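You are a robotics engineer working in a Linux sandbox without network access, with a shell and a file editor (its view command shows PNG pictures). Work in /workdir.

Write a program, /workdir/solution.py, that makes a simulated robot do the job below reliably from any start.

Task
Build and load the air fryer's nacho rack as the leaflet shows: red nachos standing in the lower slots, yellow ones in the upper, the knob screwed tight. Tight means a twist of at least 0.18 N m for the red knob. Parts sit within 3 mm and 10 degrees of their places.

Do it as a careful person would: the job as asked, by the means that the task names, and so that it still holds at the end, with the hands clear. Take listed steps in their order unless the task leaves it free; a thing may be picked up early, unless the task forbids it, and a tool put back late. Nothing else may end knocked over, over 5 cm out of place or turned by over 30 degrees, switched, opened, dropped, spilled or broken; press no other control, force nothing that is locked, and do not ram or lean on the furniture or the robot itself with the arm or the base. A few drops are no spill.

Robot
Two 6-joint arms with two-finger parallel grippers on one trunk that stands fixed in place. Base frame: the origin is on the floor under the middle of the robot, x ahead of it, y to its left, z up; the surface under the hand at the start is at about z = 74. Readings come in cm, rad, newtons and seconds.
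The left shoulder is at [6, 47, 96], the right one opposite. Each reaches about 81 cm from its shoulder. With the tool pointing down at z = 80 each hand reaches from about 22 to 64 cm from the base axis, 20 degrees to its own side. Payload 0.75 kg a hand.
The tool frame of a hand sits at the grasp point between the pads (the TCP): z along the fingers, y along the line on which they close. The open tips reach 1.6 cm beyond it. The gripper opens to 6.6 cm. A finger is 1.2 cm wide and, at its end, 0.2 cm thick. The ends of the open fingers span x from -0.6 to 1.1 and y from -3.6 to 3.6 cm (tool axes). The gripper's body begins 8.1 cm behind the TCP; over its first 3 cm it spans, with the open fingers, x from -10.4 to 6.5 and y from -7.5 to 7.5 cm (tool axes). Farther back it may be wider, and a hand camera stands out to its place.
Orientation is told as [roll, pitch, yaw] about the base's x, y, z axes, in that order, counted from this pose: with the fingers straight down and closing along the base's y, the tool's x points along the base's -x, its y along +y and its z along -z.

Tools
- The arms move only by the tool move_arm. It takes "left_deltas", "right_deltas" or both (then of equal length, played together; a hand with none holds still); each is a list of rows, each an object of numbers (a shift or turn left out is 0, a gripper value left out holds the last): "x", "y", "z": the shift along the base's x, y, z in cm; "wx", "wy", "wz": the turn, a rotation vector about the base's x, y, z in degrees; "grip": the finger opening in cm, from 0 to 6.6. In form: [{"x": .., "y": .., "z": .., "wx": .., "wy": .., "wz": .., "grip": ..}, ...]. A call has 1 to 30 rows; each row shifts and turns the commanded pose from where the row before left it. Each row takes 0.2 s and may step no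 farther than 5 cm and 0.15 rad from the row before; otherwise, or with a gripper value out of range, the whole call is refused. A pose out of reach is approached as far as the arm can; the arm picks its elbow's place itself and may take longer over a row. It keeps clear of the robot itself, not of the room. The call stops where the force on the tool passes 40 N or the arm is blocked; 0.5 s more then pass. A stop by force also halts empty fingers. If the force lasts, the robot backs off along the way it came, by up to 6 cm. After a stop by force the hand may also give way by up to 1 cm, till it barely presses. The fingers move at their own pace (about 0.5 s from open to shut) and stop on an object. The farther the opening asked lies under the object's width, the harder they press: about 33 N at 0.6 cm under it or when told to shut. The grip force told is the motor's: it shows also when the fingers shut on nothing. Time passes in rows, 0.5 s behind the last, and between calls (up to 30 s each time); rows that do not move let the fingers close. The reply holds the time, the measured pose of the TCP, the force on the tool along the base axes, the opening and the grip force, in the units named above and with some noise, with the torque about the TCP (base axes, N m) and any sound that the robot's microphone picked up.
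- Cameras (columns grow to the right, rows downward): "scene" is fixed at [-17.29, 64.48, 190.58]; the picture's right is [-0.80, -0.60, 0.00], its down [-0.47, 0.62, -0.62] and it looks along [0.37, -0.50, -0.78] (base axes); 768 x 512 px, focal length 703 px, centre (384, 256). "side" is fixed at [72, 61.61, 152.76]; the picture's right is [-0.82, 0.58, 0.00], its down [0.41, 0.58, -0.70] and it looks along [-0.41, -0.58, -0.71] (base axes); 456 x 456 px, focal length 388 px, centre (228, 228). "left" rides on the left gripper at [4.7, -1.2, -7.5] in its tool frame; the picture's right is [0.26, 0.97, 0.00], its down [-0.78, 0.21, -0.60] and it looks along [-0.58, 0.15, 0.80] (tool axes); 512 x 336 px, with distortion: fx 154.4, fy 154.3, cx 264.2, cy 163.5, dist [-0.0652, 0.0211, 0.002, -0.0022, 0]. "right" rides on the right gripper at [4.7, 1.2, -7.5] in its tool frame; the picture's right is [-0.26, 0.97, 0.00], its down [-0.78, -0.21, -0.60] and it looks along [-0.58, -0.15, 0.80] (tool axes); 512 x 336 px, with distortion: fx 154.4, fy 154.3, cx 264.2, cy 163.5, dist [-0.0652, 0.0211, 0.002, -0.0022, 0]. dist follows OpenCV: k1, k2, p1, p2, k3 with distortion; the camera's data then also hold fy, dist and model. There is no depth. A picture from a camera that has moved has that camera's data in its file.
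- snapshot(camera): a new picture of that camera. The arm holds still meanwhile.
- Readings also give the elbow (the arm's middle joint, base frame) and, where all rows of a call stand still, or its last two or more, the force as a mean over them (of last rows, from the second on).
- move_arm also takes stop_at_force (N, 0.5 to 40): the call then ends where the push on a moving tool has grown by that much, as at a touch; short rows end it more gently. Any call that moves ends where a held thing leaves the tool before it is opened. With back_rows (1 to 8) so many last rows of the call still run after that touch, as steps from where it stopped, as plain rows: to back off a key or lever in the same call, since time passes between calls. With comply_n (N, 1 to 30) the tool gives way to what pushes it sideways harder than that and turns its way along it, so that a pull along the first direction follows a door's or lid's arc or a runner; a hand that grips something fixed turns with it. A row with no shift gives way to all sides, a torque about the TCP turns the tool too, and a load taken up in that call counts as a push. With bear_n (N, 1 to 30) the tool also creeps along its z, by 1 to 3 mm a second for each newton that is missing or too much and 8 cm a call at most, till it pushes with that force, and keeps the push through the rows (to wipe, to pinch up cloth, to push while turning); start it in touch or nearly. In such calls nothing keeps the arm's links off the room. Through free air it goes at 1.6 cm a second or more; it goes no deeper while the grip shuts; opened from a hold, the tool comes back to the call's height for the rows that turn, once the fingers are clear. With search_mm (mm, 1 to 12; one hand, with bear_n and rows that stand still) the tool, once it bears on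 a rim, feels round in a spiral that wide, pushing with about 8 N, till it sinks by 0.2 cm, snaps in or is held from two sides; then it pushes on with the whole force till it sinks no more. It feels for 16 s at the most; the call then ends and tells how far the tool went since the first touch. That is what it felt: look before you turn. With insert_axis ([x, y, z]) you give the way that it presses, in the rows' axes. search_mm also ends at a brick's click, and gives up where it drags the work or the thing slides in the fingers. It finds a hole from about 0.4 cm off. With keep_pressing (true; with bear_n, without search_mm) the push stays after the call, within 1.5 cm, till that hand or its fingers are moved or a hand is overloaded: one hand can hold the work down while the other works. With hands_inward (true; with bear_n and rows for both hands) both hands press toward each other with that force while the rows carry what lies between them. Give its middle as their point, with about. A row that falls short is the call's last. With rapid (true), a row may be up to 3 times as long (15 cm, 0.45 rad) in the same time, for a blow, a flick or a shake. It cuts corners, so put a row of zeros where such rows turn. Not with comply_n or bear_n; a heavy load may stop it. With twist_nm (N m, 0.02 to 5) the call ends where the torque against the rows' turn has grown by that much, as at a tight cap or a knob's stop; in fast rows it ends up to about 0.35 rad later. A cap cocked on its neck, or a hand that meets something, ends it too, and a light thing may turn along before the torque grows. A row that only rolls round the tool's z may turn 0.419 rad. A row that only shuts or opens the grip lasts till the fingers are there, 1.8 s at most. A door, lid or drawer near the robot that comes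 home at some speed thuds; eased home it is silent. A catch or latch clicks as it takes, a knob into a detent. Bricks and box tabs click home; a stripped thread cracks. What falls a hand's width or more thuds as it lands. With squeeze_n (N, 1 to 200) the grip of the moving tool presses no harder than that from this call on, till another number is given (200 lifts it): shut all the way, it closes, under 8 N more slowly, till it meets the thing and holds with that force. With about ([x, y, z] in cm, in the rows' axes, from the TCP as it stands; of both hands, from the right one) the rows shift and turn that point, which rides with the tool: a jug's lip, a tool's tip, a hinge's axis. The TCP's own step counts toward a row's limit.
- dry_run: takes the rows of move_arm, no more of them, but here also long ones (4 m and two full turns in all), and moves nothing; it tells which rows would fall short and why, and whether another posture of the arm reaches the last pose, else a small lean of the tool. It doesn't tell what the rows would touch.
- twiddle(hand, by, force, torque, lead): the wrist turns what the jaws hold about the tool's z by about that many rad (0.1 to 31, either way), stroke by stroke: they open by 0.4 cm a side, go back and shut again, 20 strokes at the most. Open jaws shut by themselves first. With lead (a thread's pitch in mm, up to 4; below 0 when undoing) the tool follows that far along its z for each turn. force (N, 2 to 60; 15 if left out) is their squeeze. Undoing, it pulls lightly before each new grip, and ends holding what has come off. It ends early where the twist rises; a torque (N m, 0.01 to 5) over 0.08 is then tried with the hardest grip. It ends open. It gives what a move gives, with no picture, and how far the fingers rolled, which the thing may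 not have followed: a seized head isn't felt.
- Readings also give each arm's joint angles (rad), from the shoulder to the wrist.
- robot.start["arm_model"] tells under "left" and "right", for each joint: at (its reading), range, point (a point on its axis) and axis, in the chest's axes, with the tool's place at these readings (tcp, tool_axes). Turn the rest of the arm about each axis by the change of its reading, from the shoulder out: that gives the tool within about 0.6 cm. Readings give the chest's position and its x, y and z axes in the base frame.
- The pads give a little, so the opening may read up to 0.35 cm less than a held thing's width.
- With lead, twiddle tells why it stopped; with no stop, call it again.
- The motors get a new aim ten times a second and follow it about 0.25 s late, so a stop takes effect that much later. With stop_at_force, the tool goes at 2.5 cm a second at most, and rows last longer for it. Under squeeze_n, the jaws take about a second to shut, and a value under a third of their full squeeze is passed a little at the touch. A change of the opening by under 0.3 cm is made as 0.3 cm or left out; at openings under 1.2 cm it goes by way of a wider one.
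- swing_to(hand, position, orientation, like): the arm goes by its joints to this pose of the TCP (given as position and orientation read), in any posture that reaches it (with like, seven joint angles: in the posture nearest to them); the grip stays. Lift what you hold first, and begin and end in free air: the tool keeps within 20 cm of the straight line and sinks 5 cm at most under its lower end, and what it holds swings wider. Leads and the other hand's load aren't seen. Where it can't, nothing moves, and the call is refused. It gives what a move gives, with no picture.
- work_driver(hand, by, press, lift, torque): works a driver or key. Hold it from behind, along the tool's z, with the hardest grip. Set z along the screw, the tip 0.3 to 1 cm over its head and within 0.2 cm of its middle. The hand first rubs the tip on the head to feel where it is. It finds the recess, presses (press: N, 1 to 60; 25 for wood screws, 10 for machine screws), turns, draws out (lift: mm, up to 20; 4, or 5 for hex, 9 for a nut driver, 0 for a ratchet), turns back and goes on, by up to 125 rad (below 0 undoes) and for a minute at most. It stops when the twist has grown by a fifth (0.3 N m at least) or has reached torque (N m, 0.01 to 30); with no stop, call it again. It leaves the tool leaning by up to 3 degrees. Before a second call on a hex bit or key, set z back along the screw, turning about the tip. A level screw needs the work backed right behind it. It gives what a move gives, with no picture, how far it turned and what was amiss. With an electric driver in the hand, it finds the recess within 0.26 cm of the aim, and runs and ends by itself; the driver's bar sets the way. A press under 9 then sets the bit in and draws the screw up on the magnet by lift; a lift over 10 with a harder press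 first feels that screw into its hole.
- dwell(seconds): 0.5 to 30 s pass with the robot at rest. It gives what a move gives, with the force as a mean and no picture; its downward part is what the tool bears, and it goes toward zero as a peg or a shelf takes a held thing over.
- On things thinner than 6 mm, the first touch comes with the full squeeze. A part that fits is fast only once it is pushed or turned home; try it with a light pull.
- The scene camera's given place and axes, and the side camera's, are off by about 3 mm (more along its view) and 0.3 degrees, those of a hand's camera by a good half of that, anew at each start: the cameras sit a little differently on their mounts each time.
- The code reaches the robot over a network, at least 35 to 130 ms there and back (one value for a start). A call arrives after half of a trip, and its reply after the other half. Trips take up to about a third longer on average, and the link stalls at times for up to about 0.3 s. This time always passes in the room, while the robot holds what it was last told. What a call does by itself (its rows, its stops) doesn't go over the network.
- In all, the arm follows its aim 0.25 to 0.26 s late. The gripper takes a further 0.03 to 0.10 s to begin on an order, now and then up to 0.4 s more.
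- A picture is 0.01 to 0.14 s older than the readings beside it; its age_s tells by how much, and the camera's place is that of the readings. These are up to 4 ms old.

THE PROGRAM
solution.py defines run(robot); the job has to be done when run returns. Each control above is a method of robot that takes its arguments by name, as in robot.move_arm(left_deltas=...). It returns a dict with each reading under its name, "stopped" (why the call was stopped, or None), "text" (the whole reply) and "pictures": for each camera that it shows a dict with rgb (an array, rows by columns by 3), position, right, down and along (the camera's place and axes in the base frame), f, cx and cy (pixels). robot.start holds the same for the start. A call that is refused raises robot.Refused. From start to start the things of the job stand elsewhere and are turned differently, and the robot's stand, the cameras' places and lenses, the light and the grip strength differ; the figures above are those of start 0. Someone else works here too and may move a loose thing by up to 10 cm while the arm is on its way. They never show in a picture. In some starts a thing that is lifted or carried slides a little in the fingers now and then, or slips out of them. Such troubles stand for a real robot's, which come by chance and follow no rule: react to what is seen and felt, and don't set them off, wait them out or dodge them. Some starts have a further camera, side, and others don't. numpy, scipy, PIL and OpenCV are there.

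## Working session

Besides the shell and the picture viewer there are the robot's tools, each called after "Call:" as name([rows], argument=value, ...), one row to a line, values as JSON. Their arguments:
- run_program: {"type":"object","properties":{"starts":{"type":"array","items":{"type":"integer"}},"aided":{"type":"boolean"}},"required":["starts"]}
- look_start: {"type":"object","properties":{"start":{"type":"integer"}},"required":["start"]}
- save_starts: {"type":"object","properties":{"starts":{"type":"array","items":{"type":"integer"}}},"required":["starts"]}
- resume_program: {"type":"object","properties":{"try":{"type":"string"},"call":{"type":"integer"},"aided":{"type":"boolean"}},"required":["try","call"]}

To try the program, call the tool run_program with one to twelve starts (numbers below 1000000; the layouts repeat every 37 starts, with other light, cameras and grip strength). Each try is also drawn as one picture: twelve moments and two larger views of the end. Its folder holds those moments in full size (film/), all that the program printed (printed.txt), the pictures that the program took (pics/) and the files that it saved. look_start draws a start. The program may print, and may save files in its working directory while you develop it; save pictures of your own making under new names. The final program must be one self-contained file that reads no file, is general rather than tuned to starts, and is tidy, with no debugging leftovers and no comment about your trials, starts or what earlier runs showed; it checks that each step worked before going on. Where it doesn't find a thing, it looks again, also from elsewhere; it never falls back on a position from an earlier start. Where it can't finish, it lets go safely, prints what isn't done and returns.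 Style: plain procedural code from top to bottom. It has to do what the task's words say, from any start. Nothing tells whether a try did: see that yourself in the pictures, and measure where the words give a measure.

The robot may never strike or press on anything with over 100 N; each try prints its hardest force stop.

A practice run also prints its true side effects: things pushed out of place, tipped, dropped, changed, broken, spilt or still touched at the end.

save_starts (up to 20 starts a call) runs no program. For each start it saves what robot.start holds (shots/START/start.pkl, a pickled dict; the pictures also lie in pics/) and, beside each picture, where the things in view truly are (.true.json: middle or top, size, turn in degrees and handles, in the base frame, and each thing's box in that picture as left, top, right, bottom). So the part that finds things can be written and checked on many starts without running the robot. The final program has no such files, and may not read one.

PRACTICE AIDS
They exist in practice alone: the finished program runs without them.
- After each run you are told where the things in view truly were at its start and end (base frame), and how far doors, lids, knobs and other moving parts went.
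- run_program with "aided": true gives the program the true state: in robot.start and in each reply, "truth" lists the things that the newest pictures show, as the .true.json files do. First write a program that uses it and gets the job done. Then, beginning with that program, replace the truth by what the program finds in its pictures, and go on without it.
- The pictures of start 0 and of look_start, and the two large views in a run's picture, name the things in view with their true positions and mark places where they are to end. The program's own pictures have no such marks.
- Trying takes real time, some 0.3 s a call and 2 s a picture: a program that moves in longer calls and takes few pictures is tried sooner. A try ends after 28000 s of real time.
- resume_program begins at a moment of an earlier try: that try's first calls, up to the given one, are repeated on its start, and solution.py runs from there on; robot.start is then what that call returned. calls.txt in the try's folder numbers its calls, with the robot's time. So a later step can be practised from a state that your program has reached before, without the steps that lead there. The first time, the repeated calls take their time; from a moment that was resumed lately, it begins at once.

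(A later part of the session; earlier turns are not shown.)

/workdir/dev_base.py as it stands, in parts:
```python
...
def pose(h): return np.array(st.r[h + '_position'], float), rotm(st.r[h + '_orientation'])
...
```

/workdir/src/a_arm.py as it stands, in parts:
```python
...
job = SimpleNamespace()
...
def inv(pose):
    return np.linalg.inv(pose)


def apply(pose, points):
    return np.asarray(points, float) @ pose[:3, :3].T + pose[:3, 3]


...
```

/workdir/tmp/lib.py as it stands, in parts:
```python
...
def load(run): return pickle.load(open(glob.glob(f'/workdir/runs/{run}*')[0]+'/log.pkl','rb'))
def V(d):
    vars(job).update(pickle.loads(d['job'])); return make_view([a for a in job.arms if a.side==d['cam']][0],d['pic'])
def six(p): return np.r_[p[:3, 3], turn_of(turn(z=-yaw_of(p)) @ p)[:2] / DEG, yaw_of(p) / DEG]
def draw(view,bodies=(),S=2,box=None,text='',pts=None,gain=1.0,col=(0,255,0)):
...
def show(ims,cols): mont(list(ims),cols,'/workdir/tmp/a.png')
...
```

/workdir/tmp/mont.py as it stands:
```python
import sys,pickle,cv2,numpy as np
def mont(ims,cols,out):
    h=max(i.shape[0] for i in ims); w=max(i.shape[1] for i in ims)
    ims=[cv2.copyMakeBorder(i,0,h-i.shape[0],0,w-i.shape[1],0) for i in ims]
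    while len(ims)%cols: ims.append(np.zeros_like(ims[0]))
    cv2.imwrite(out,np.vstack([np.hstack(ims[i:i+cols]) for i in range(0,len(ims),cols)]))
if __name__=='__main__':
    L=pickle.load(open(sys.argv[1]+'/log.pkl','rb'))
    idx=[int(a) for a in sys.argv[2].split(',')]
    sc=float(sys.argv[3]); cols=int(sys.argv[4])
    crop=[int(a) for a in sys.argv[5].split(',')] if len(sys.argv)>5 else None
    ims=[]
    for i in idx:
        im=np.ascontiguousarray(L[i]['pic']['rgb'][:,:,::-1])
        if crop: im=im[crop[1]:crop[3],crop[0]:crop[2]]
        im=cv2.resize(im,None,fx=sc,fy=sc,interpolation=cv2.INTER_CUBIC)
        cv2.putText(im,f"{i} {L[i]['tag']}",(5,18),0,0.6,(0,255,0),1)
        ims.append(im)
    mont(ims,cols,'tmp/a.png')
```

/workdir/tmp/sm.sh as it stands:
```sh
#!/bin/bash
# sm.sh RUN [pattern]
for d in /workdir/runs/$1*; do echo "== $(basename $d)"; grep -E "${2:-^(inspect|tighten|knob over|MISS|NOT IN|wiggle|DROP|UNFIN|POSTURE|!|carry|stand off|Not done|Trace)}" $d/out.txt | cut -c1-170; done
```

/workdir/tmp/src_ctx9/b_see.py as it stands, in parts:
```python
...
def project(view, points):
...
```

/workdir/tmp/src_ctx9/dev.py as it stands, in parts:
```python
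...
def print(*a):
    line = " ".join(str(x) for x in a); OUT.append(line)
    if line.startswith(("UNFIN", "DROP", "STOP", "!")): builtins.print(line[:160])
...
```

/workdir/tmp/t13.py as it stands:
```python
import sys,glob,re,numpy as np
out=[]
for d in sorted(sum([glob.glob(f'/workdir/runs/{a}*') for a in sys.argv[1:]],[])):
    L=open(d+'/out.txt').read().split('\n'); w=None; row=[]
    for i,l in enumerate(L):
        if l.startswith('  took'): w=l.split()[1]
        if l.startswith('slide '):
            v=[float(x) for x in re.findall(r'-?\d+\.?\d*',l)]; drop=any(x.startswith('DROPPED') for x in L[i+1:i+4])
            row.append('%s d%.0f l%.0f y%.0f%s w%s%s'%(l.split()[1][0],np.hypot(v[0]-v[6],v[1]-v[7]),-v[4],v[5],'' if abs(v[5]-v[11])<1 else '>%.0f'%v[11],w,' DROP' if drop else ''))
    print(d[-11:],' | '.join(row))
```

```bash
cd /workdir && grep -n "MARK 1" runs/050_start4/out.txt; sed -n '/MARK 1/,$p' runs/050_start4/out.txt | cut -c1-170 | head -150
```

```text
191:MARK 1 82 t 143.2
MARK 1 82 t 143.2
  refit pan [24.76  9.44 74.    0.03 -0.01  0.49] 0.68 112
  refit pan [24.76  9.43 74.02  0.01  0.    0.49] 0.69 85
  post [24.75  9.46 74.02 -0.   -0.    0.49] 0.3 6
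  lower 90 0.2 [-0.9  0.2  6.9 -0.1 -0.1  0.1] [ -5.8 -19.    2.3] 3.0
  lower 91 0.6 [-2.3  0.7  2.4  0.2  0.2 -0.2] [1.1 4.4 4.7] 3.0
  lower 92 0.2 [ 2.   0.7  1.6  0.4 -0.2 -0.2] [-3.9 -9.5  3.2] 3.0
  lower 93 0.16 [ 0.6 -1.  -1.5 -0.4  0.   0.2] [-0.3 -3.2  1.5] 3.0
  lower 94 -0.15 [-0.2 -0.1 -2.5 -0.1 -0.1  0.1] [2.7 4.3 3.4] 3.0
  took 0.83 [-1.4 -0.6 -5.7 -0.2  0.3 -0.4]
feel 90 0.83
feel 84 0.8
  refit pan [24.82  9.41 74.04  0.   -0.01 83.88] 0.68 85
  post [24.78  9.46 74.04  0.    0.   83.88] 0.25 5
  refit rack [32.71 -7.26 73.98  0.01 -0.   -2.13] 0.98 299
  refit rack [32.67 -7.27 74.    0.02 -0.01 -2.15] 0.84 248
  square [np.float64(0.95), np.float64(0.25)]
put rack right 10.7 [ 32.57  -7.41  76.61   0.   -10.    57.85] [ 24.71   9.27  77.74   0.   -10.    53.88]
  lower 111 0.2 [ 0.7  1.6  9.6 -0.1 -0.   0.1] [ -8.  -10.8   2.1] 4.4
  lower 112 0.2 [-0.3 -1.1  6.4  0.1  0.3  0.1] [1.6 4.1 3.2] 4.4
  lower 113 0.6 [ 1.8 -0.9  2.3 -0.  -0.3  0.1] [-4.6 -8.6  4. ] 4.4
  lower 114 0.2 [ 0.5  0.   0.6  0.2 -0.  -0.2] [ -6.3 -10.3   6.5] 4.4
  took 2.34 [ 0.4  1.6 -1.1  0.2 -0.  -0.2]
  refit rack [25.1   9.05 85.14 -0.34 -0.24 -5.85] 0.66 159
  in hand [ 0.07  0.14 -0.03  0.62  0.03 -0.01]
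  lower 119 0.2 [-0.9  0.6  4.2 -0.3  0.2  0.3] [ -6.9 -22.   -3. ] 2.34
  lower 120 0.42 [-1.   0.3 -2.3 -0.   0.2  0. ] [1.1 7.1 2.2] 2.34
  lower 121 -0.23 [-0.2  0.1 -2.8 -0.1 -0.1 -0.2] [1.5 8.6 2.6] 2.34
  lower 122 0.4 [-0.3  0.2 12.5 -0.  -0.  -0.1] [0.5 3.1 2.8] 2.34
  lower 123 0.4 [-0.4  0.2  8.2  0.1 -0.1 -0.2] [2.8 9.7 3.2] 2.34
  lower 124 0.4 [-0.5 -0.1  6.3  0.2  0.1  0.3] [-0.6  0.2  1.5] 2.34
  lower 125 0.4 [-0.   0.7  5.4  0.3  0.1  0.3] [ -4.6 -13.4   1.7] 2.34
  lower 126 0.4 [ 0.2  0.3  3.5  0.1 -0.1 -0.2] [-3.3 -8.8  4.2] 2.35
  lower 127 0.35 [ 0.5  0.8  2.   0.2 -0.2 -0.1] [1.9 5.2 8.1] 2.37
  lower 128 0.2 [ 0.6  0.8  1.7  0.2 -0.2 -0.1] [2.3 6.2 7.8] 2.35
  lower 129 0.17 [ 0.7  0.9  0.7  0.3  0.1 -0.2] [3.  8.8 9.1] 2.37
  lower 130 0.07 [ 0.5 -0.1 -0.8 -0.1  0.1 -0.2] [ 3.3 11.6  9.1] 2.37
  lower 132 0.3 [ 0.4  0.3  9.6  0.1 -0.1  0.1] [ 7.3 16.7  9. ] 2.39
  lower 133 0.3 [ 0.5  0.4  8.1  0.3 -0.2 -0.1] [ 7.5 17.9 10.6] 2.39
  lower 134 0.3 [ 0.5  0.3  8.2  0.1  0.1 -0.2] [ -2.9 -14.3   2.4] 2.39
  lower 135 0.3 [ 0.8  0.8  7.5  0.4 -0.1 -0. ] [ 5.3 10.3 11.6] 2.41
  lower 136 0.3 [ 0.8  0.7  7.5  0.2 -0.2 -0. ] [1.5 0.9 8.6] 2.41
wiggle 136 0.12 [ 0.8  0.7  7.5  0.2 -0.2 -0. ] [1.5 0.9 8.6]
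wiggle 137 0.2 [-0.9 -1.8  6.1 -0.1  0.3 -0.8] [ 8.4 23.8  3.9]
  lower 139 0.2 [-1.8 -1.2  6.1 -0.3  0.3  0.4] [ -5.  -14.5  10.8] 2.41
  lower 140 0.2 [-1.2  1.   5.5 -0.3 -0.1  0.7] [ -8.4 -24.   11.9] 2.41
  lower 141 0.2 [-1.2  1.   5.4 -0.2 -0.2  0.7] [ 0.5  6.4 21.6] 2.42
  lower 143 0.9 [-1.6 -0.5 69.8 -0.2  0.   0.2] [ 1.7 13.  16.5] 2.39
wiggle 143 0.12 [-1.6 -0.5 69.8 -0.2  0.   0.2] [ 1.7 13.  16.5]
wiggle 144 0.2 [-1.2  0.7 69.   0.   0.3 -0.6] [ 3.1 15.8  0.8]
wiggle 145 0.3 [-0.4  1.3 69.   0.3  0.3 -0.9] [ 5.4 25.3  2. ]
wiggle 146 0.4 [ 0.4  1.4 69.1  0.6  0.3 -1.1] [ 1.8 10.1 -1.8]
  lower 150 0.6 [ 0.8  0.6 18.9  0.3 -0.5  0.3] [-3.3 -5.   2. ] 2.35
  lower 151 0.6 [-1.  -0.3 12.5 -0.2  0.2  0.2] [-6.  -9.2  3.8] 2.35
  lower 152 0.6 [ 0.2 -0.2  6.   0.1  0.1 -0.1] [-4.7 -5.6  3.1] 2.35
  lower 153 0.6 [-0.1 -0.3 -0.7 -0.   0.2 -0.1] [-4.9 -6.4  3.6] 2.35
  refit pan [24.71  8.88 74.04 -0.01  0.   83.88] 0.39 51
  refit pan [24.75  8.88 74.   -0.   -0.01 -0.  ] 0.39 51
  refit pan [24.04  7.87 74.02  0.    0.    0.  ] 0.19 24
  refit pan [24.73  8.88 74.    0.   -0.01 -0.  ] 0.38 50
  refit pan [24.79  8.55 74.06 -0.01 -0.02 83.88] 0.62 69
  refit pan [24.79  8.52 74.05  0.01 -0.   83.88] 0.48 60
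  refit pan [24.83  8.86 74.02 -0.    0.01 83.88] 0.51 72
  refit pan [24.74  8.9  74.01 -0.    0.   83.88] 0.32 40
  refit pan [24.84  8.84 73.99  0.    0.   83.88] 0.47 67
  refit pan [24.85  8.84 73.96 -0.01  0.    0.  ] 0.53 76
  refit pan [24.44  8.1  74.03  0.    0.    0.  ] 0.23 28
  refit pan [24.85  8.84 73.96 -0.01  0.    0.  ] 0.52 75
  refit pan [24.81  8.54 74.05 -0.01 -0.02 83.88] 0.59 62
  refit pan [24.8   8.55 74.05  0.01 -0.   83.88] 0.51 64
  post [24.69  8.56 74.05 -0.   -0.   83.88] 0.35 7
  lower 174 0.6 [ 0.1  0.2  4.5 -0.1  0.   0. ] [-0.7 -2.8  4.2] 2.94
  lower 175 0.45 [-0.2 -0.   0.5  0.  -0.1  0.1] [2.  3.5 5. ] 2.94
  took 0.78 [-1.6 -0.5 -3.5 -0.2  0.1  0.4]
feel 84 0.78
  refit pan [24.79  8.48 74.03  0.01  0.   84.27] 0.5 62
  refit pan [24.76  8.5  74.05  0.    0.   84.27] 0.5 63
  refit pan [24.83  8.81 74.02  0.01  0.   84.27] 0.48 68
  refit pan [24.77  8.84 73.99 -0.01  0.01 84.27] 0.32 40
  refit pan [24.79  8.83 74.   -0.    0.   84.27] 0.48 67
  refit pan [24.77  8.86 73.98 -0.    0.01 84.27] 0.36 44
  refit pan [24.84  8.8  73.97 -0.    0.01 84.27] 0.53 76
  refit pan [24.76  8.84 73.94 -0.01  0.01 84.27] 0.38 47
  refit pan [24.81  8.82 73.93 -0.01  0.01 84.27] 0.55 77
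  refit pan [24.83  8.87 73.89 -0.01  0.01 84.27] 0.42 52
  refit pan [24.84  8.79 73.9  -0.01  0.01 84.27] 0.52 76
  refit pan [24.82  8.87 73.87 -0.01  0.01 84.27] 0.38 46
  refit pan [24.84  8.8  73.87 -0.01  0.01 84.27] 0.57 80
  refit pan [24.83  8.86 73.85 -0.01  0.   84.27] 0.37 46
  refit pan [24.82  8.8  73.84 -0.01  0.01 84.27] 0.56 79
  refit pan [24.82  8.85 73.82 -0.01  0.01 84.27] 0.46 57
  refit pan [24.84  8.77 73.81 -0.02  0.01 84.27] 0.58 81
  refit pan [24.84  8.85 73.82 -0.01  0.01 84.27] 0.44 54
  refit pan [24.84  8.76 73.79 -0.01  0.01 84.27] 0.57 82
UNFINISHED the pan's post was not found 217
Not done: lower rack, riser, red nachos, upper rack, knob, yellow nachos, stands back in place; the pan's post was not found.
```

```bash
cd /workdir && cat > tmp/v1.py <<'E'
from lib import *
L=load('050_start18'); ims=[]
for d in L[-7:]:
    v=V(d); ims.append(draw(v,[],1,text=f"{d['n']} {d['tag'][:40]}"))
L=load('050_start4')
for d in L:
    if d['n'] in (84,88,159,172,200) or d is L[-1]: pass
print([(d['n'],d['tag'][:20]) for d in L[-30:]])
show(ims[1:],3)
E
cd tmp && python3 v1.py
```

```text
[(106, 'locate<try_on_post<p'), (109, 'look_closely<try_on_'), (118, 'in_hand<try_on_post<'), (157, 'locate<find_post<put'), (159, 'locate<find_post<put'), (162, 'look_closely<find_po'), (164, 'locate<find_post<put'), (166, 'look_closely<find_po'), (168, 'locate<find_post<put'), (170, 'locate<find_post<put'), (172, 'look_closely<find_po'), (181, 'look_closely<find_po'), (183, 'look_closely<find_po'), (185, 'locate<find_post<put'), (187, 'look_closely<find_po'), (189, 'locate<find_post<put'), (191, 'look_closely<find_po'), (193, 'locate<find_post<put'), (195, 'look_closely<find_po'), (197, 'locate<find_post<put'), (199, 'look_closely<find_po'), (201, 'locate<find_post<put'),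 (203, 'look_closely<find_po'), (205, 'locate<find_post<put'), (207, 'look_closely<find_po'), (209, 'locate<find_post<put'), (211, 'look_closely<find_po'), (213, 'locate<find_post<put'), (215, 'look_closely<find_po'), (217, 'locate<find_post<put')]
```

View /workdir/tmp/a.png

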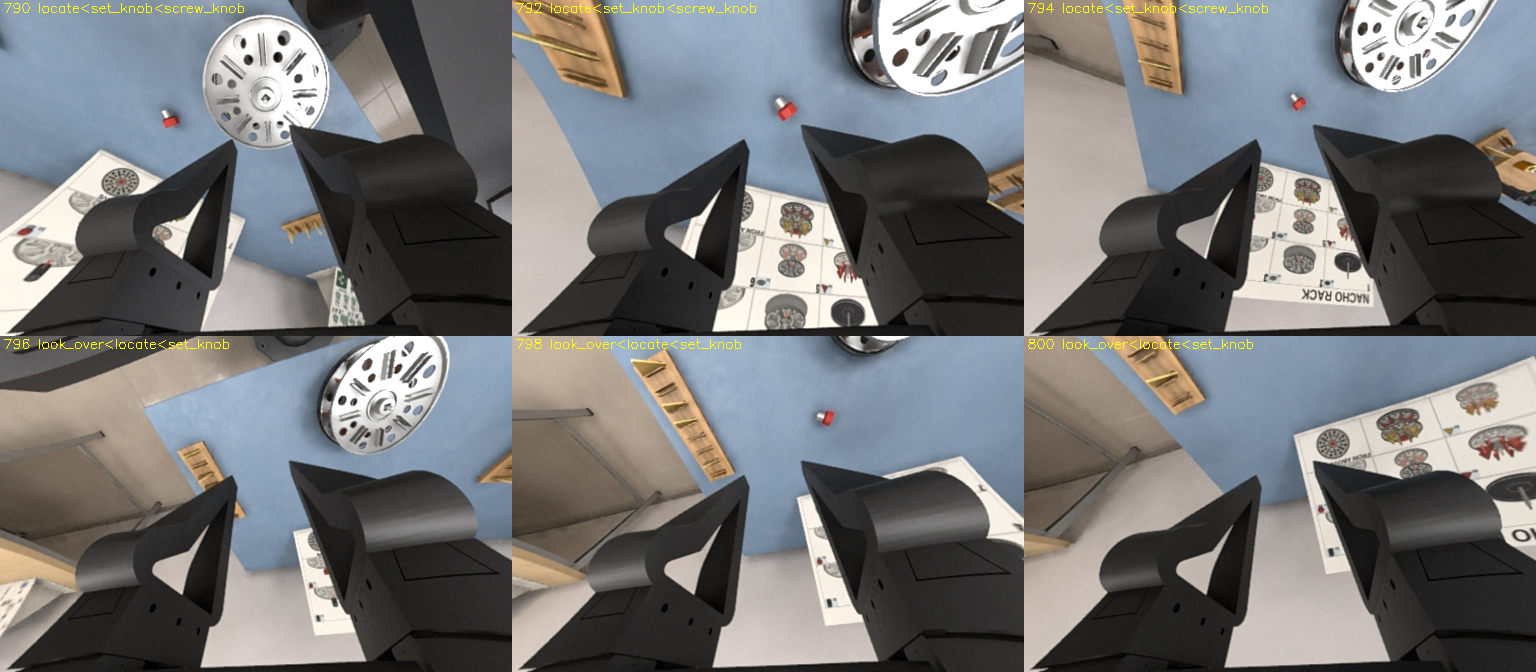

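```bash
cd /workdir && grep -h -B1 "in hand" runs/0{36,38,39,45,50}*/out.txt | grep -v '^--' | paste - - | awk '{ $1=$1; print }' | python3 -c "
import sys,re,numpy as np
for l in sys.stdin:
    m=re.findall(r'\[([^\]]*)\]',l)
    v=np.array(m[1].split(),float)
    if abs(v[:3]).max()>0.22 or abs(v[3:5]).max()>3: print(l.strip()[:150])
"; cat > tmp/v1.py <<'E'
from lib import *
L=load('050_start4'); ims=[]
for d in L:
    if d['n'] in (88,118,157,172,183,215):
        v=V(d); T=d['truth']; T=T['things'] if isinstance(T,dict) else T
        print(d['n'],[(t['centre'],t['yaw'],t['tilt']) for t in T if 'pan' in t['name']], six(job.pan.pose))
        ims.append(draw(v,[apply(job.pan.pose,job.pan.bodies[0])],1,text=f"{d['n']} {d['tag'][:40]}"))
show(ims,3)
E
cd tmp && python3 v1.py
```

```text
refit rack [36.92 -1.38 85.55 0.57 -0.36 -0.22] 0.73 189 in hand [-0.23 -0. -0.05 0.66 -0.49 -0.51]
refit rack [37.44 2.15 84.62 -3.44 -3.4 41.8 ] 0.4 117 in hand [-0.06 -0.02 -0.08 -3.35 -4.01 -1.41]
refit riser [36.25 -2.44 84.71 -1.17 -1.18 -0.17] 0.97 33 in hand [ 0.06 -0.1 -0.47 -1.81 -1.8 -0.03]
refit rack [40.58 4.96 84.42 -0.53 -1.05 2.7 ] 0.52 154 in hand [ 0.09 0.06 -0.27 0.55 -1.23 2.32]
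refit rack [39.74 -0.78 84.99 -0.64 -0.52 7.81] 0.64 176 in hand [ 0.23 -0.01 -0.07 0.22 -1.07 -0.15]
88 [([24.9, 9.1, 79.1], -98.0, 0)] [24.76  9.44 74.    0.    0.    0.49]
118 [([24.9, 9.1, 79.1], -97.0, 0)] [24.82  9.41 74.04  0.    0.   83.88]
157 [([24.9, 8.2, 79.1], -95.0, 0)] [24.82  9.41 74.04  0.    0.   83.88]
172 [([24.9, 8.2, 79.1], -95.0, 0)] [24.81  8.54 74.05  0.    0.   83.88]
183 [([24.9, 8.2, 79.1], -95.0, 0)] [24.65  8.56 74.05  0.    0.   84.27]
215 [([24.9, 8.2, 79.1], -95.0, 0)] [24.84  8.77 73.81  0.    0.   84.27]
```

View /workdir/tmp/a.png

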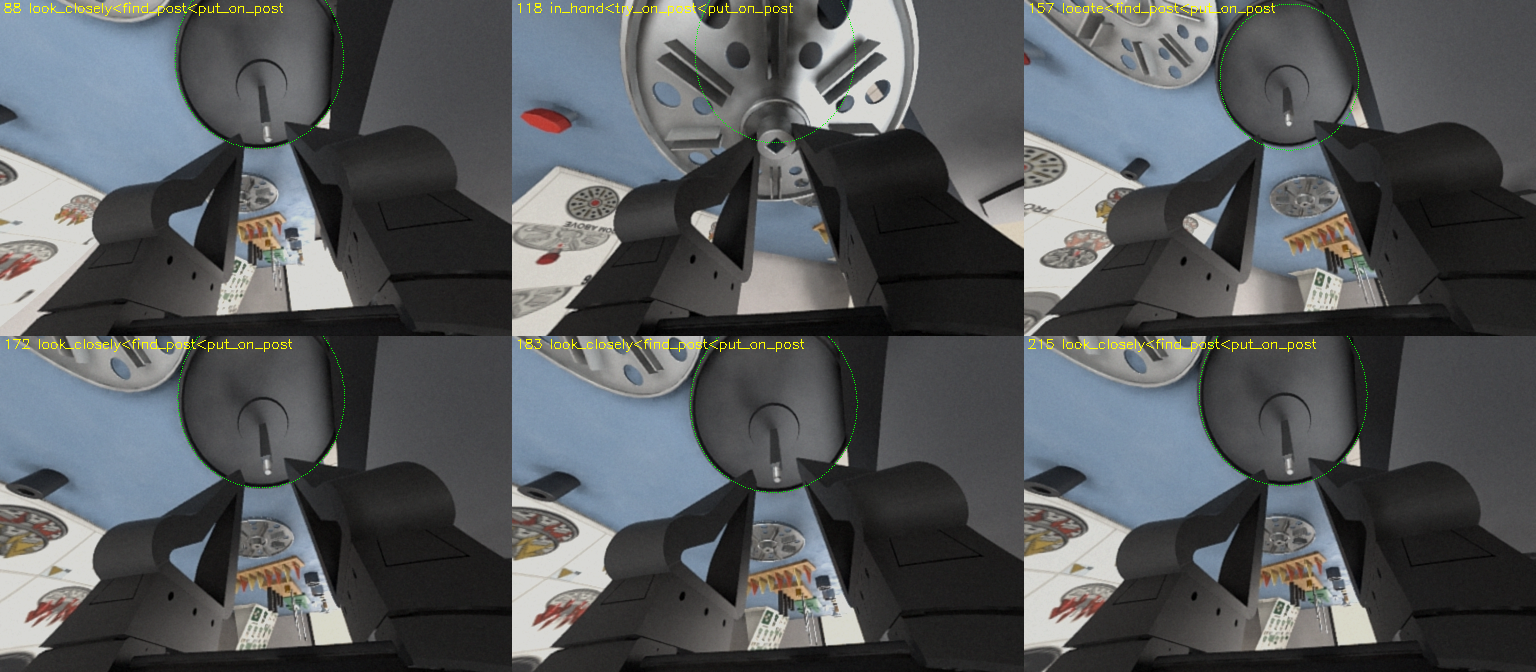

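```bash
cd /workdir && ls runs/050_start4/film | head -30; python3 -c "
import cv2,glob
f=sorted(glob.glob('runs/050_start4/film/*'))
ims=[cv2.imread(x) for x in f]
print([i.shape for i in ims])
import sys; sys.path.insert(0,'tmp')
from mont import mont
mont([cv2.resize(i,(768,512)) for i in (ims[8],ims[-1],ims[-2],cv2.imread(glob.glob('shots/4/pics/*scene.png')[0]))],2,'tmp/a.png')
"
```

```text
00_0s.png
01_21s.png
02_44s.png
03_62s.png
04_84s.png
05_111s.png
06_131s.png
07_165s.png
08_193s.png
09_234s.png
10_291s.png
11_329s.png
[(400, 640, 3), (400, 640, 3), (400, 640, 3), (400, 640, 3), (400, 640, 3), (400, 640, 3), (400, 640, 3), (400, 640, 3), (400, 640, 3), (400, 640, 3), (400, 640, 3), (400, 640, 3)]
```

View /workdir/tmp/a.png

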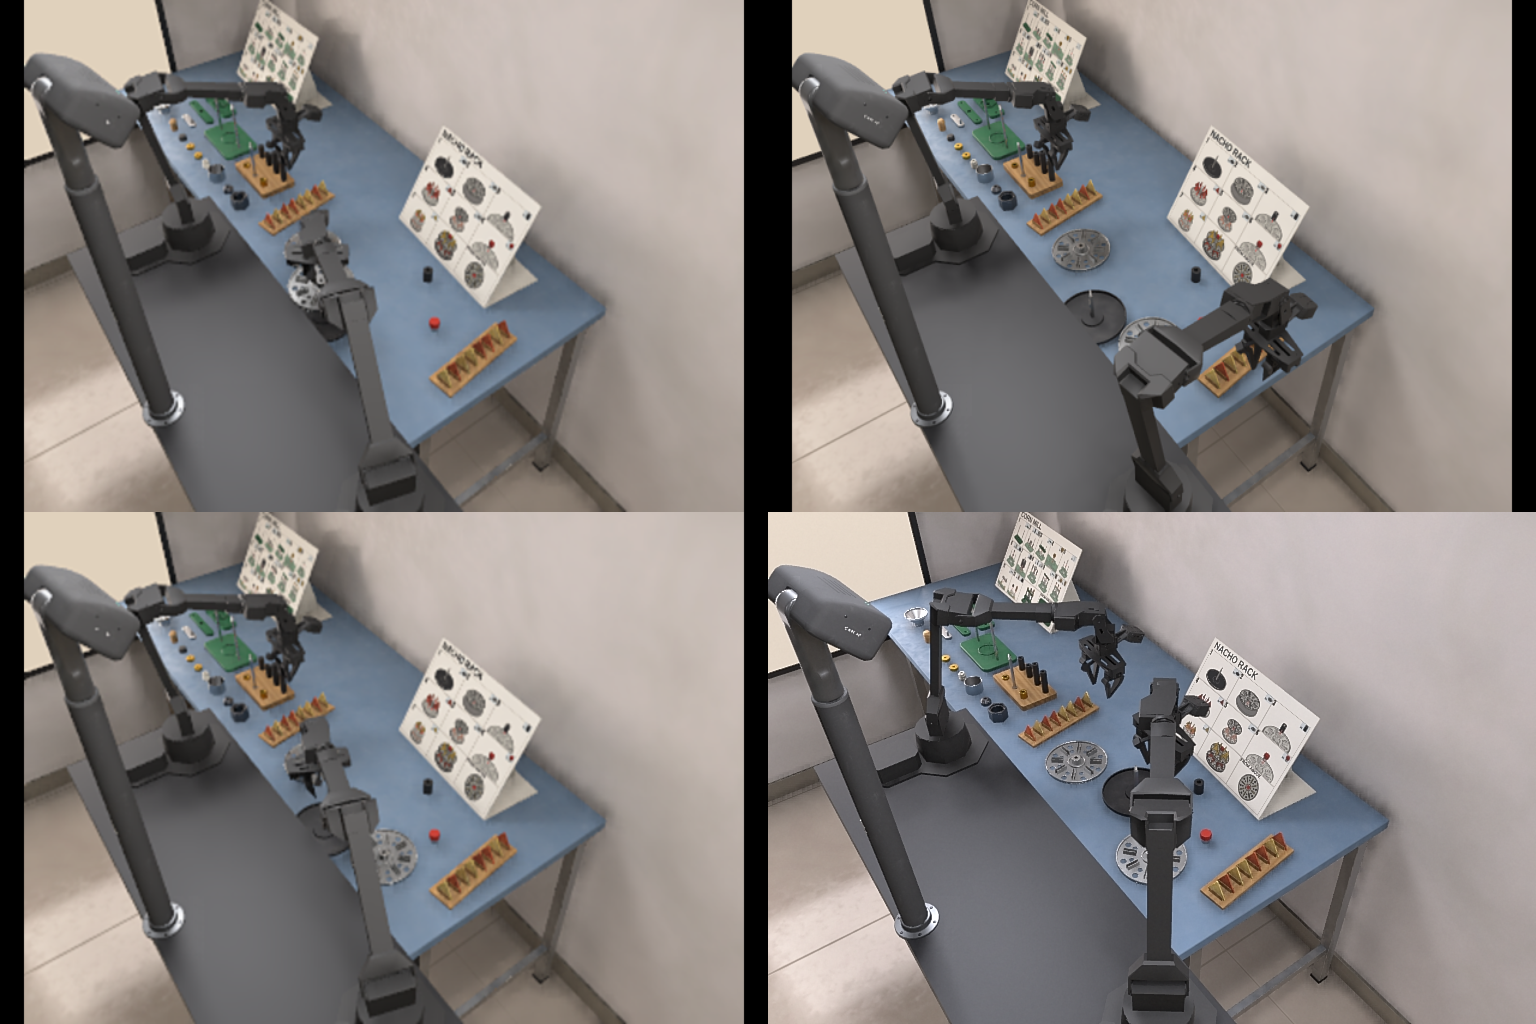

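```bash
cd /workdir && cat > tmp/v1.py <<'E'
from lib import *
L=load('050_start4'); ims=[]
sel=[d for d in L if d['n'] in (88,157,215)]+[d for d in L if 'look_over' in d['tag']][:6:3]+[d for d in L if 'calib' in d['tag']][::6]
for d in sel[:6]:
    v=V(d)
    im=draw(v,[],1,text=f"{d['n']} {d['tag'][:40]}",gain=1.8)
    for (x,z,c) in ((17,82,(0,255,0)),(18,82,(0,0,255)),(16,82,(255,255,0))):
        P=np.c_[np.full(200,x),np.linspace(-50,50,200),np.full(200,z)]
        P=P[apply(inv(v.pose),P)[:,2]>1]
        for q in project(v,P): cv2.circle(im,(int(q[0]),int(q[1])),0,c,-1)
    ims.append(im); print(d['n'],v.pose[:3,3])
show(ims,3)
E
cd tmp && python3 v1.py
```

```text
88 [23.78  2.19 92.9 ]
157 [21.54  3.05 96.27]
215 [23.03  2.22 92.93]
20 [ 13.14  30.88 110.18]
45 [  9.88  -5.37 110.31]
2 [29.53 32.77 98.38]
```

View /workdir/tmp/a.png

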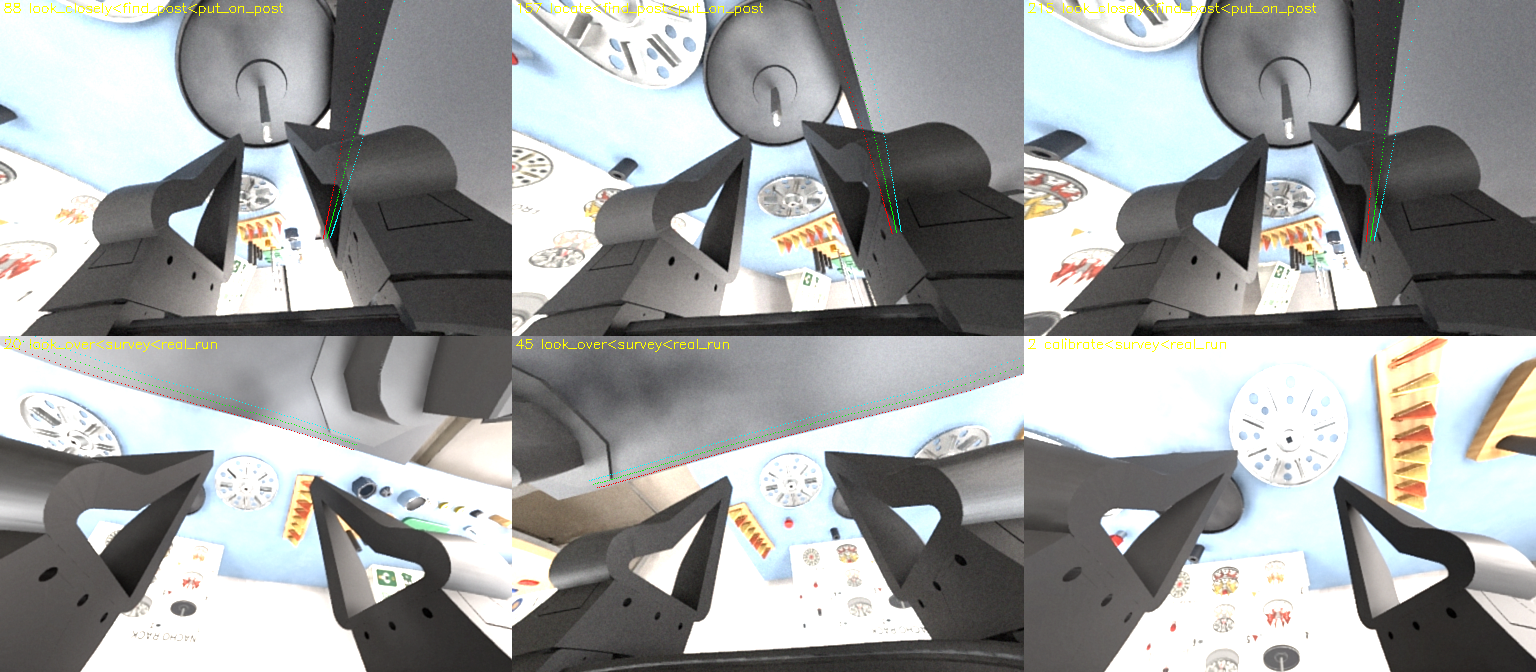

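```bash
cd /workdir && tmp/sm.sh 050 '^(tighten|knob over|MISS|NOT IN|wiggle|DROP|UNFIN|POSTURE|!|Not done|Trace|SLID|fix)' | cut -c1-130 | awk '/^fix/{printf "%s;", substr($0,4); next}{print}' | cut -c1-330; python3 tmp/t13.py 050
```

```text
== 050_start15
 [] [0, 3, 4, 5, 6]; [] [];tighten [-0.04  0.24  0.34  0.38] friction 0.06
knob over seat -0.11382127918489893
 [] [];== 050_start16
 [0, 2, 3, 7] [3, 5, 6]; [0] [0, 1, 5, 6]; [1] [1, 2, 6]; [] [4]; [] [];tighten [0.06 0.26 0.26 0.29] friction 0.05
knob over seat 0.01894794399500732
 [0, 3, 4, 7] [6]; [1] [6]; [] [6]; [] [];MISSED 1692 0.8 1.35 [-0.3 -0.2  0.7  0.1 -0.1 -0.3]
== 050_start17
NOT IN 305 1.12
SLIDE 314 0.0
NOT IN 323 1.07
SLIDE 334 0.0
NOT IN 346 1.07
SLIDE 356 0.0
 [] [0, 2]; [] [];tighten [-0.05  0.23  0.34  0.42] friction 0.07
knob over seat 0.1600361766888252
 [7] [2]; [] [2]; [] [2]; [1] []; [] [];== 050_start18
SLID 425 0.58
 [] [0, 3, 4, 6, 7]; [] [3]; [] [];wiggle 658 0.12 [-1.1 -0.4  8.  -0.1  0.1 -0.1] [-9.1 10.2  8.2]
UNFINISHED the knob was not found 800
Not done: knob, yellow nachos, stands back in place; the knob was not found.
== 050_start19
NOT IN 432 1.19
SLIDE 442 0.0
 [3] []; [] [];wiggle 651 0.12 [ 0.6  1.2  8.2  0.3 -0.2  0.1] [0.2 4.9 4. ]
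tighten [0.07 0.29 0.28 0.31] friction 0.07
knob over seat -0.06630353371992648
SLID 1120 0.45
 [0, 7] []; [1] []; [] [];== 050_start20
DROPPED 62 0.88 [39.89 -4.72 82.87]
wiggle 166 0.12 [ 0.7 -2.2 10.9 -0.5 -0.2 -0.3] [-14.1  18.9  -0.8]
NOT IN 382 1.17
SLIDE 388 0.95
NOT IN 426 1.26
SLIDE 436 0.01
 [1, 5] [5]; [] [6]; [] [6]; [] [];wiggle 904 0.12 [ 0.6 -0.4  5.  -0.2 -0.3  0. ] [-13.8 -19.2   5.8]
tighten [0.13 0.21 0.29 0.29] friction 0.06
knob over seat -0.039664197410212765
 [0, 1, 3, 5] []; [] [];== 050_start21
NOT IN 519 1.2
SLIDE 528 0.0
 [0] [4]; [] [4]; [4] []; [] [];wiggle 789 0.12 [ 0.  -0.8  7.2 -0.1  0.   0. ] [-12.7  14.7   4.7]
wiggle 790 0.2 [ 2.6 -1.7  7.3 -0.4 -0.3  0.3] [-5.2  7.1  6. ]
wiggle 791 0.3 [ 3.4 -1.   7.3 -0.4 -0.2  0.3] [-8.8 11.6  2.3]
wiggle 792 0.4 [ 4.8 -0.9  7.1 -0.5 -0.5  0. ] [ 3.  -6.5 10.4]
tighten [0.02 0.28 0.36 0.31] friction 0.05
knob over seat 0.07590309197356326
 [0, 1, 6, 7] []; [] [];== 050_start23
NOT IN 433 1.11
SLIDE 443 0.0
 [0, 1, 2, 3, 4, 5] [3]; [2, 3, 6] [1, 3]; [] [6]; [] [];tighten [0.06 0.23 0.36 0.35] friction 0.08
knob over seat 0.11044231188201614
 [0, 1, 3] []; [] [];== 050_start24
DROPPED 108 0.84 [42.5  -0.24 82.92]
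NOT IN 447 1.96
SLIDE 457 0.0
 [4, 5] [2]; [] [];MISSED 827 2.4 3.5 [-0.2  0.3 -0.6  0.1  0.2 -0.4]
tighten [0.01 0.28 0.26 0.28] friction 0.06
knob over seat -0.09486971277433476
NOT IN 1269 1.1
SLIDE 1273 1.45
NOT IN 1384 1.13
SLIDE 1393 0.0
MISSED 1433 0.3 2.4 [ 4.1  0.5 10.5  0.1 -0.9 -0.1]
 [3] [0]; [0] []; [] [];== 050_start25
NOT IN 439 1.18
SLIDE 448 0.0
 [2, 3] [0]; [] [0]; [] [0]; [] [];wiggle 834 0.12 [ 0.3 -0.6  6.6 -0.2 -0.1 -0.1] [ 1.5 -0.4  6.8]
tighten [0.02 0.26 0.26 0.44] friction 0.06
knob over seat -0.014860763579003233
NOT IN 1203 1.16
SLIDE 1212 0.0
 [2] []; [] [];== 050_start26
DROPPED 106 0.9 [44.98  0.78 82.77]
 [5, 7] []; [] [];MISSED 1013 2.65 2.96 [-1.3  0.1 -2.8 -0.1  0.3 -0.2]
tighten [0.06 0.23 0.26 0.26 0.24 0.31] friction 0.08
knob over seat 0.00350306515402643
 [1, 4] [];MISSED 1403 0.3 3.01 [ 0.5  0.6  3.   0.2 -0.4 -0.1]
 [1] [2]; [] [2]; [] [];== 050_start4
wiggle 136 0.12 [ 0.8  0.7  7.5  0.2 -0.2 -0. ] [1.5 0.9 8.6]
wiggle 137 0.2 [-0.9 -1.8  6.1 -0.1  0.3 -0.8] [ 8.4 23.8  3.9]
wiggle 143 0.12 [-1.6 -0.5 69.8 -0.2  0.   0.2] [ 1.7 13.  16.5]
wiggle 144 0.2 [-1.2  0.7 69.   0.   0.3 -0.6] [ 3.1 15.8  0.8]
wiggle 145 0.3 [-0.4  1.3 69.   0.3  0.3 -0.9] [ 5.4 25.3  2. ]
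wiggle 146 0.4 [ 0.4  1.4 69.1  0.6  0.3 -1.1] [ 1.8 10.1 -1.8]
UNFINISHED the pan's post was not found 217
Not done: lower rack, riser, red nachos, upper rack, knob, yellow nachos, stands back in place; the pan's post was not found.
050_start15 r d15 l12 y90 w0.77
050_start16 l d17 l42 y-10 w0.9 | l d4 l10 y-6 w0.78 | l d1 l10 y-95 w0.78 | l d1 l10 y-95 w0.78 | l d1 l10 y-94 w0.78 | l d1 l10 y-94 w0.78 | l d0 l10 y-94 w0.78 | l d4 l8 y-44 w2.34 | l d1 l2 y-64 w2.34
050_start17 r d16 l14 y0 w0.78 | r d6 l-0 y57 w2.34
050_start18 r d14 l14 y90 w0.78
050_start19 l d16 l16 y-80 w0.89 | l d4 l-0 y-58 w2.34
050_start20 r d16 l38 y10 w0.88 DROP | r d2 l-0 y0 w0.88
050_start21 r d16 l28 y80 w0.89
050_start23 l d16 l6 y-0 w0.78
050_start24 r d17 l40 y10 w0.84 DROP | r d7 l20 y90 w0.8 | l d5 l8 y-91 w0.78
050_start25 l d15 l8 y-90 w0.78 | l d5 l-0 y-59 w2.34
050_start26 l d17 l42 y-10 w0.9 DROP | l d11 l26 y-80 w0.98 | r d1 l8 y21 w0.88 | r d1 l8 y1 w0.91 | r d5 l4 y98 w0.78
/050_start4 l d17 l-0 y-90 w0.78 | l d2 l-0 y-100 w0.81
```

```bash
cd /workdir && cat tmp/t8.py; python3 - <<'E'
import pickle,glob,numpy as np
for d in sorted(glob.glob('runs/050*')):
    M=pickle.load(open(d+'/mov.pkl','rb'))
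    for n,name,kw,out in M:
        if out.get('stopped') or 'N;' in out['text'][:0]: print(d[-8:],n,out['stopped'][:100],[k for k in kw])
    print(d[-8:],[l for l in M[-1][3]['text'].split('\n') if l.startswith('stops')])
E
```

```text
import sys,pickle,glob,numpy as np
for dname in sorted(glob.glob(f'/workdir/runs/{sys.argv[1]}*')):
    L=pickle.load(open(dname+'/log.pkl','rb')); K=pickle.load(open(dname+'/marks.pkl','rb')); ev=[(v[0],'|'+k+'|') for k,v in K.items() if len(k)==1]; state={}; 
    for e in L:
        T=e['truth']; T=T['things'] if isinstance(T,dict) else T
        pan=[t for t in T or [] if 'pan' in t['name']]
        if not pan: continue
        p=pan[0]; ch=[]
        for t in T:
            d=np.subtract(t['centre'],p['centre'])
            if 'nacho' in t['name'] and abs(np.hypot(*d[:2])-5.3)<.6 and (abs(t['foot_top_z'][0]-75.4)<.15 or abs(t['foot_top_z'][0]-81.1)<.15):
                k=t['name'][0]+str(int(round((np.degrees(np.arctan2(d[1],d[0]))-p['yaw'])/45))%8); s=t['tilt']>5
                if state.get(k,False)!=s: ch.append(('+' if s else '-')+k)
                state[k]=s
        if ch: ev.append((e['n']-.5,f"{e['n']}{'.'.join(x[:5] for x in e['tag'].split('<')[:2])}:"+''.join(ch)))
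    print(dname[-8:],' '.join(x[1] for x in sorted(ev)),' END',[k for k in state if state[k]])
_start15 936 stopped in row 19 (right hand): the torque grew by the amount asked; the commanded pose is now the m ['right_deltas', 'twist_nm']
_start15 []
_start16 1263 stopped in row 15 (left hand): the torque grew by the amount asked; the commanded pose is now the me ['left_deltas', 'twist_nm']
_start16 1692 stopped in row 1 (right hand): the force on the tool passed its limit at 40 N (the readings are from ['right_deltas', 'squeeze_n']
_start16 ['stops so far: 1, the hardest at 40 N']
_start17 1036 stopped in row 20 (right hand): the torque grew by the amount asked; the commanded pose is now the m ['right_deltas', 'twist_nm']
_start17 []
_start18 []
_start19 817 stopped in row 1 (left hand): the held thing left the tool; the commanded pose is now the measured o ['left_deltas', 'squeeze_n']
_start19 954 stopped in row 16 (left hand): the torque grew by the amount asked; the commanded pose is now the me ['left_deltas', 'twist_nm']
_start19 []
_start20 62 stopped in row 28 (right hand): the held thing left the tool; the commanded pose is now the measured ['right_deltas']
_start20 515 stopped in row 1 (left hand): the force on the tool passed its limit at 40 N (the readings are from  ['left_deltas', 'squeeze_n']
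_start20 1057 stopped in row 17 (right hand): the torque grew by the amount asked; the commanded pose is now the m ['right_deltas', 'twist_nm']
_start20 ['stops so far: 1, the hardest at 40 N']
_start21 954 stopped in row 19 (left hand): the torque grew by the amount asked; the commanded pose is now the me ['left_deltas', 'twist_nm']
_start21 []
_start23 1137 stopped in row 20 (right hand): the torque grew by the amount asked; the commanded pose is now the m ['right_deltas', 'twist_nm']
_start23 []
_start24 108 stopped in row 21 (right hand): the held thing left the tool; the commanded pose is now the measured ['right_deltas']
_start24 667 stopped in row 1 (left hand): the force on the tool passed its limit at 40 N (the readings are from  ['left_deltas', 'squeeze_n']
_start24 1147 stopped in row 16 (left hand): the torque grew by the amount asked; the commanded pose is now the me ['left_deltas', 'twist_nm']
_start24 ['stops so far: 1, the hardest at 40 N']
_start25 982 stopped in row 14 (left hand): the torque grew by the amount asked; the commanded pose is now the me ['left_deltas', 'twist_nm']
_start25 []
_start26 106 stopped in row 17 (left hand): the held thing left the tool; the commanded pose is now the measured  ['left_deltas']
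_start26 999 stopped in row 1 (right hand): the held thing left the tool; the commanded pose is now the measured  ['right_deltas', 'squeeze_n']
_start26 1104 stopped in row 15 (right hand): the torque grew by the amount asked; the commanded pose is now the m ['right_deltas', 'twist_nm']
_start26 []
0_start4 []
```

```bash
cd /workdir && cat tmp/mv.py; python3 tmp/mv.py 050_start16 1688 1694; python3 tmp/mv.py 050_start20 511 517; python3 tmp/mv.py 050_start24 663 669; python3 tmp/mv.py 050_start19 813 819;  python3 tmp/mv.py 050_start26 995 1001; python3 tmp/t8.py 050 | sed 's/.*END/END/'
```

```text
import sys,pickle,glob,numpy as np
np.set_printoptions(precision=2,suppress=True,linewidth=170)
M=pickle.load(open(glob.glob(f'/workdir/runs/{sys.argv[1]}*')[0]+'/mov.pkl','rb'))
a,b=int(sys.argv[2]),int(sys.argv[3])
for n,name,kw,o in M:
    if a<=n<=b:
        h='left' if 'left_deltas' in kw or kw.get('hand')=='left' else 'right'; rows=kw.get(h+'_deltas',[])
        S=np.array([[r.get(k,0) for k in ('x','y','z','wx','wy','wz')] for r in rows]).reshape(-1,6)
        print(n,name[:5],h[0],len(rows),S.sum(0),'->',np.array(o[h+'_position']),'F',np.array(o[h+'_contact_force']),o[h+'_opening'],(o['stopped'] or '')[:400 if len(sys.argv)>4 else 40])
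        if len(sys.argv)>4 and a==b: print(S); print(o['text'])
1688 move_ r 1 [-0.09 -0.08 -0.5  -0.11  0.18 -0.09] -> [ 39.01 -32.14  76.82] F [1.9 1.3 4.9] 2.37 
1689 move_ r 1 [-0.08 -0.05 -0.12 -0.14  0.22 -0.18] -> [ 38.99 -32.15  76.79] F [-3.1 -1.6  6.4] 2.34 
1690 move_ r 1 [-0.01 -0.09 -0.1   0.45  0.29 -0.39] -> [ 38.99 -32.16  76.79] F [-1.4  0.6  9.1] 2.34 
1691 move_ r 1 [0 0 0 0 0 0] -> [ 38.92 -32.2   76.76] F [ 0.6  1.1 14.8] 1.53 
1692 move_ r 1 [0 0 0 0 0 0] -> [ 38.91 -32.2   76.77] F [ 3.6  0.8 -3. ] 1.35 stopped in row 1 (right hand): the force
1693 move_ r 1 [0 0 0 0 0 0] -> [ 38.86 -32.26  76.78] F [-4.7 -1.8  0. ] 2.37 
1694 move_ r 4 [ 0.82  0.26  5.91  0.58 -2.04 -0.31] -> [ 39.32 -32.08  81.72] F [-0.4  0.5 -8.3] 2.37 
511 move_ l 1 [ 0.37 -0.2  -0.17 -0.58 -0.41  0.31] -> [59.14 36.54 78.96] F [-15.5   2.2   2.8] 2.36 
512 move_ l 1 [-0.15  0.06 -0.5   0.1   0.29 -0.38] -> [59.3  36.52 78.77] F [-7.5  1.2  3.1] 2.36 
513 move_ l 1 [-0.13  0.03 -0.03  0.09  0.64 -0.21] -> [58.97 36.59 78.53] F [-16.1   2.7   2.4] 2.36 
514 move_ l 1 [ 0.33 -0.03  0.01 -0.04 -0.93 -0.31] -> [59.19 36.59 78.58] F [-14.9   2.9   2.7] 2.36 
515 move_ l 1 [0 0 0 0 0 0] -> [59.34 36.55 78.57] F [-2.7  1.3 -0.5] 0.4 stopped in row 1 (left hand): the force 
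516 move_ l 1 [0 0 0 0 0 0] -> [59.35 36.57 78.58] F [-6.9  2.4  1. ] 0.16 
517 move_ l 3 [ 0.45  0.01  4.82 -0.14 -2.03  0.34] -> [59.45 36.63 81.6 ] F [ 1.4  1.4 -7.4] 0.16 
663 move_ l 1 [-0.11 -0.07 -0.5   0.14  0.27  0.15] -> [50.8  35.88 79.46] F [-0.2  1.5  5. ] 2.4 
664 move_ l 1 [ 0.14  0.02 -0.5  -0.84 -0.15 -0.09] -> [50.95 35.76 79.11] F [ 2.3 -1.1  3.9] 2.4 
665 move_ l 1 [ 0.31 -0.   -0.21  0.34 -0.34 -0.52] -> [50.78 35.77 78.51] F [-12.7   2.5   3.4] 2.4 
666 move_ l 1 [ 0.1  -0.1  -0.    0.17 -0.39  0.29] -> [50.94 35.87 78.49] F [-7.3  2.5  3. ] 2.4 
667 move_ l 1 [0 0 0 0 0 0] -> [51.09 35.75 78.52] F [-5.6  0.8 -1.5] 0.26 stopped in row 1 (left hand): the force 
668 move_ l 1 [0 0 0 0 0 0] -> [51.08 35.8  78.5 ] F [-6.8  2.  -0.5] 0.16 
669 move_ l 3 [ 0.5  -0.09  4.34 -0.37 -1.88  0.1 ] -> [51.06 35.8  81.43] F [-1.5  0.2 -7.1] 0.16 
813 move_ l 1 [ 0.14  0.56 -0.97  0.85  0.41 -0.07] -> [36.12  0.92 87.04] F [ 2.  -3.1  4.8] 4.59 
814 move_ l 1 [ 0.06  0.07 -0.6   0.28  0.02  0.07] -> [36.13  1.09 86.3 ] F [-2.6  3.1  3. ] 4.59 
815 move_ l 1 [-0.1  -0.21  0.   -0.19 -0.34  0.  ] -> [36.2   0.98 86.29] F [ 0.6 -2.3  5. ] 4.59 
816 move_ l 1 [0 0 0 0 0 0] -> [36.15  1.05 85.83] F [ 3.3 -5.2  2.8] 2.64 
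817 move_ l 1 [0 0 0 0 0 0] -> [36.15  1.06 85.8 ] F [-2.6  3.1 -1.6] 2.57 stopped in row 1 (left hand): the held t
818 move_ l 1 [-0.2   0.31 -1.74  1.53  1.   -0.  ] -> [36.16  1.04 85.78] F [ 2.8 -3.8 13.7] 2.57 
819 move_ l 4 [ 0.    0.    0.    0.09 -0.09 -5.73] -> [36.17  1.06 85.76] F [-4.4  6.6  8.2] 2.57 
995 move_ r 1 [-0.24 -0.28 -1.78 -1.42  1.19  0.  ] -> [40.94 -3.99 85.98] F [-3.1 -3.5 14.5] 2.67 
996 move_ r 4 [ 0.    0.    0.   -0.24  0.13 -5.72] -> [40.95 -3.99 85.97] F [ 4.2  5.9 18. ] 2.67 
997 move_ r 30 [   0.      0.      0.    -11.05    5.8  -261.31] -> [40.83 -3.87 85.84] F [ 5.5  9.2 17.2] 2.67 
998 move_ r 1 [ 0.28  0.33  2.14  1.7  -1.44 -0.  ] -> [40.82 -3.89 85.87] F [15.6 21.5  6.7] 2.67 
999 move_ r 1 [0 0 0 0 0 0] -> [40.76 -4.28 85.52] F [ -9.4 -10.2   0.6] 2.53 stopped in row 1 (right hand): the held 
1000 move_ r 1 [0 0 0 0 0 0] -> [40.73 -4.31 85.53] F [-8.5 -9.7 -2.3] 3.82 
1001 move_ r 4 [ 0.33  0.36  6.37  2.05 -1.74  0.13] -> [40.98 -4.02 90.  ] F [-0.8 -1.5 -7.4] 3.82 
END []
END []
END ['r4', 'r2']
END []
END ['r4', 'r2', 'r3']
END ['r5', 'r0', 'r1']
END []
END []
END []
END []
END ['r4', 'r5']
END []
```

```bash
cd /workdir && python3 tmp/t8.py 050 | sed 's/.*|4|/|4|/' | cut -c1-700; python3 tmp/t8.py 045 | sed 's/.*|4|/|4|/' | cut -c1-600
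```

```text
|4| |5| |6| |7| |8|  END []
|4| |5| |6| |7| |8|  END []
|4| 733locat.slide:+r2 |5| |6| 1146look_.set_n:+r4+y4 1367locat.inspe:-y4 |7| |8|  END ['r4', 'r2']
|4| |5|  END []
|4| 680locat.slide:+r2+r3 717locat.turn_:-r3 |5| 965locat.screw:+r4+r3 |6| |7| |8|  END ['r4', 'r2', 'r3']
|4| |5| 921look_.regri:+r0+r5+r1 |6| |7| |8|  END ['r5', 'r0', 'r1']
|4| |5| |6| |7| |8|  END []
|4| |5| |6| |7| |8|  END []
|4| 940locat.turn_:+r5 |5| 1011look_.regri:-r5 |6| |7| |8|  END []
|4| |5| |6| |7| |8|  END []
|4| |5| |6| 1423locat.inspe:+r5+r4+y4 1471locat.inspe:-y4 |7| |8|  END ['r4', 'r5']
0_start4 |1|  END []
|4| 809locat.turn_:+r0 |5| 1030look_.regri:-r0+r6 1049look_.regri:+r0-r6+r7 1087locat.screw:-r0+r6 |6| |7| |8|  END ['r6', 'r7']
|4| |5| |6| |7| |8|  END []
|4| 1083locat.turn_:+r4+r5 |5|  END ['r5', 'r4']
|4| 962locat.turn_:+r6+r5 |5| |6| |7| |8|  END ['r6', 'r5']
```

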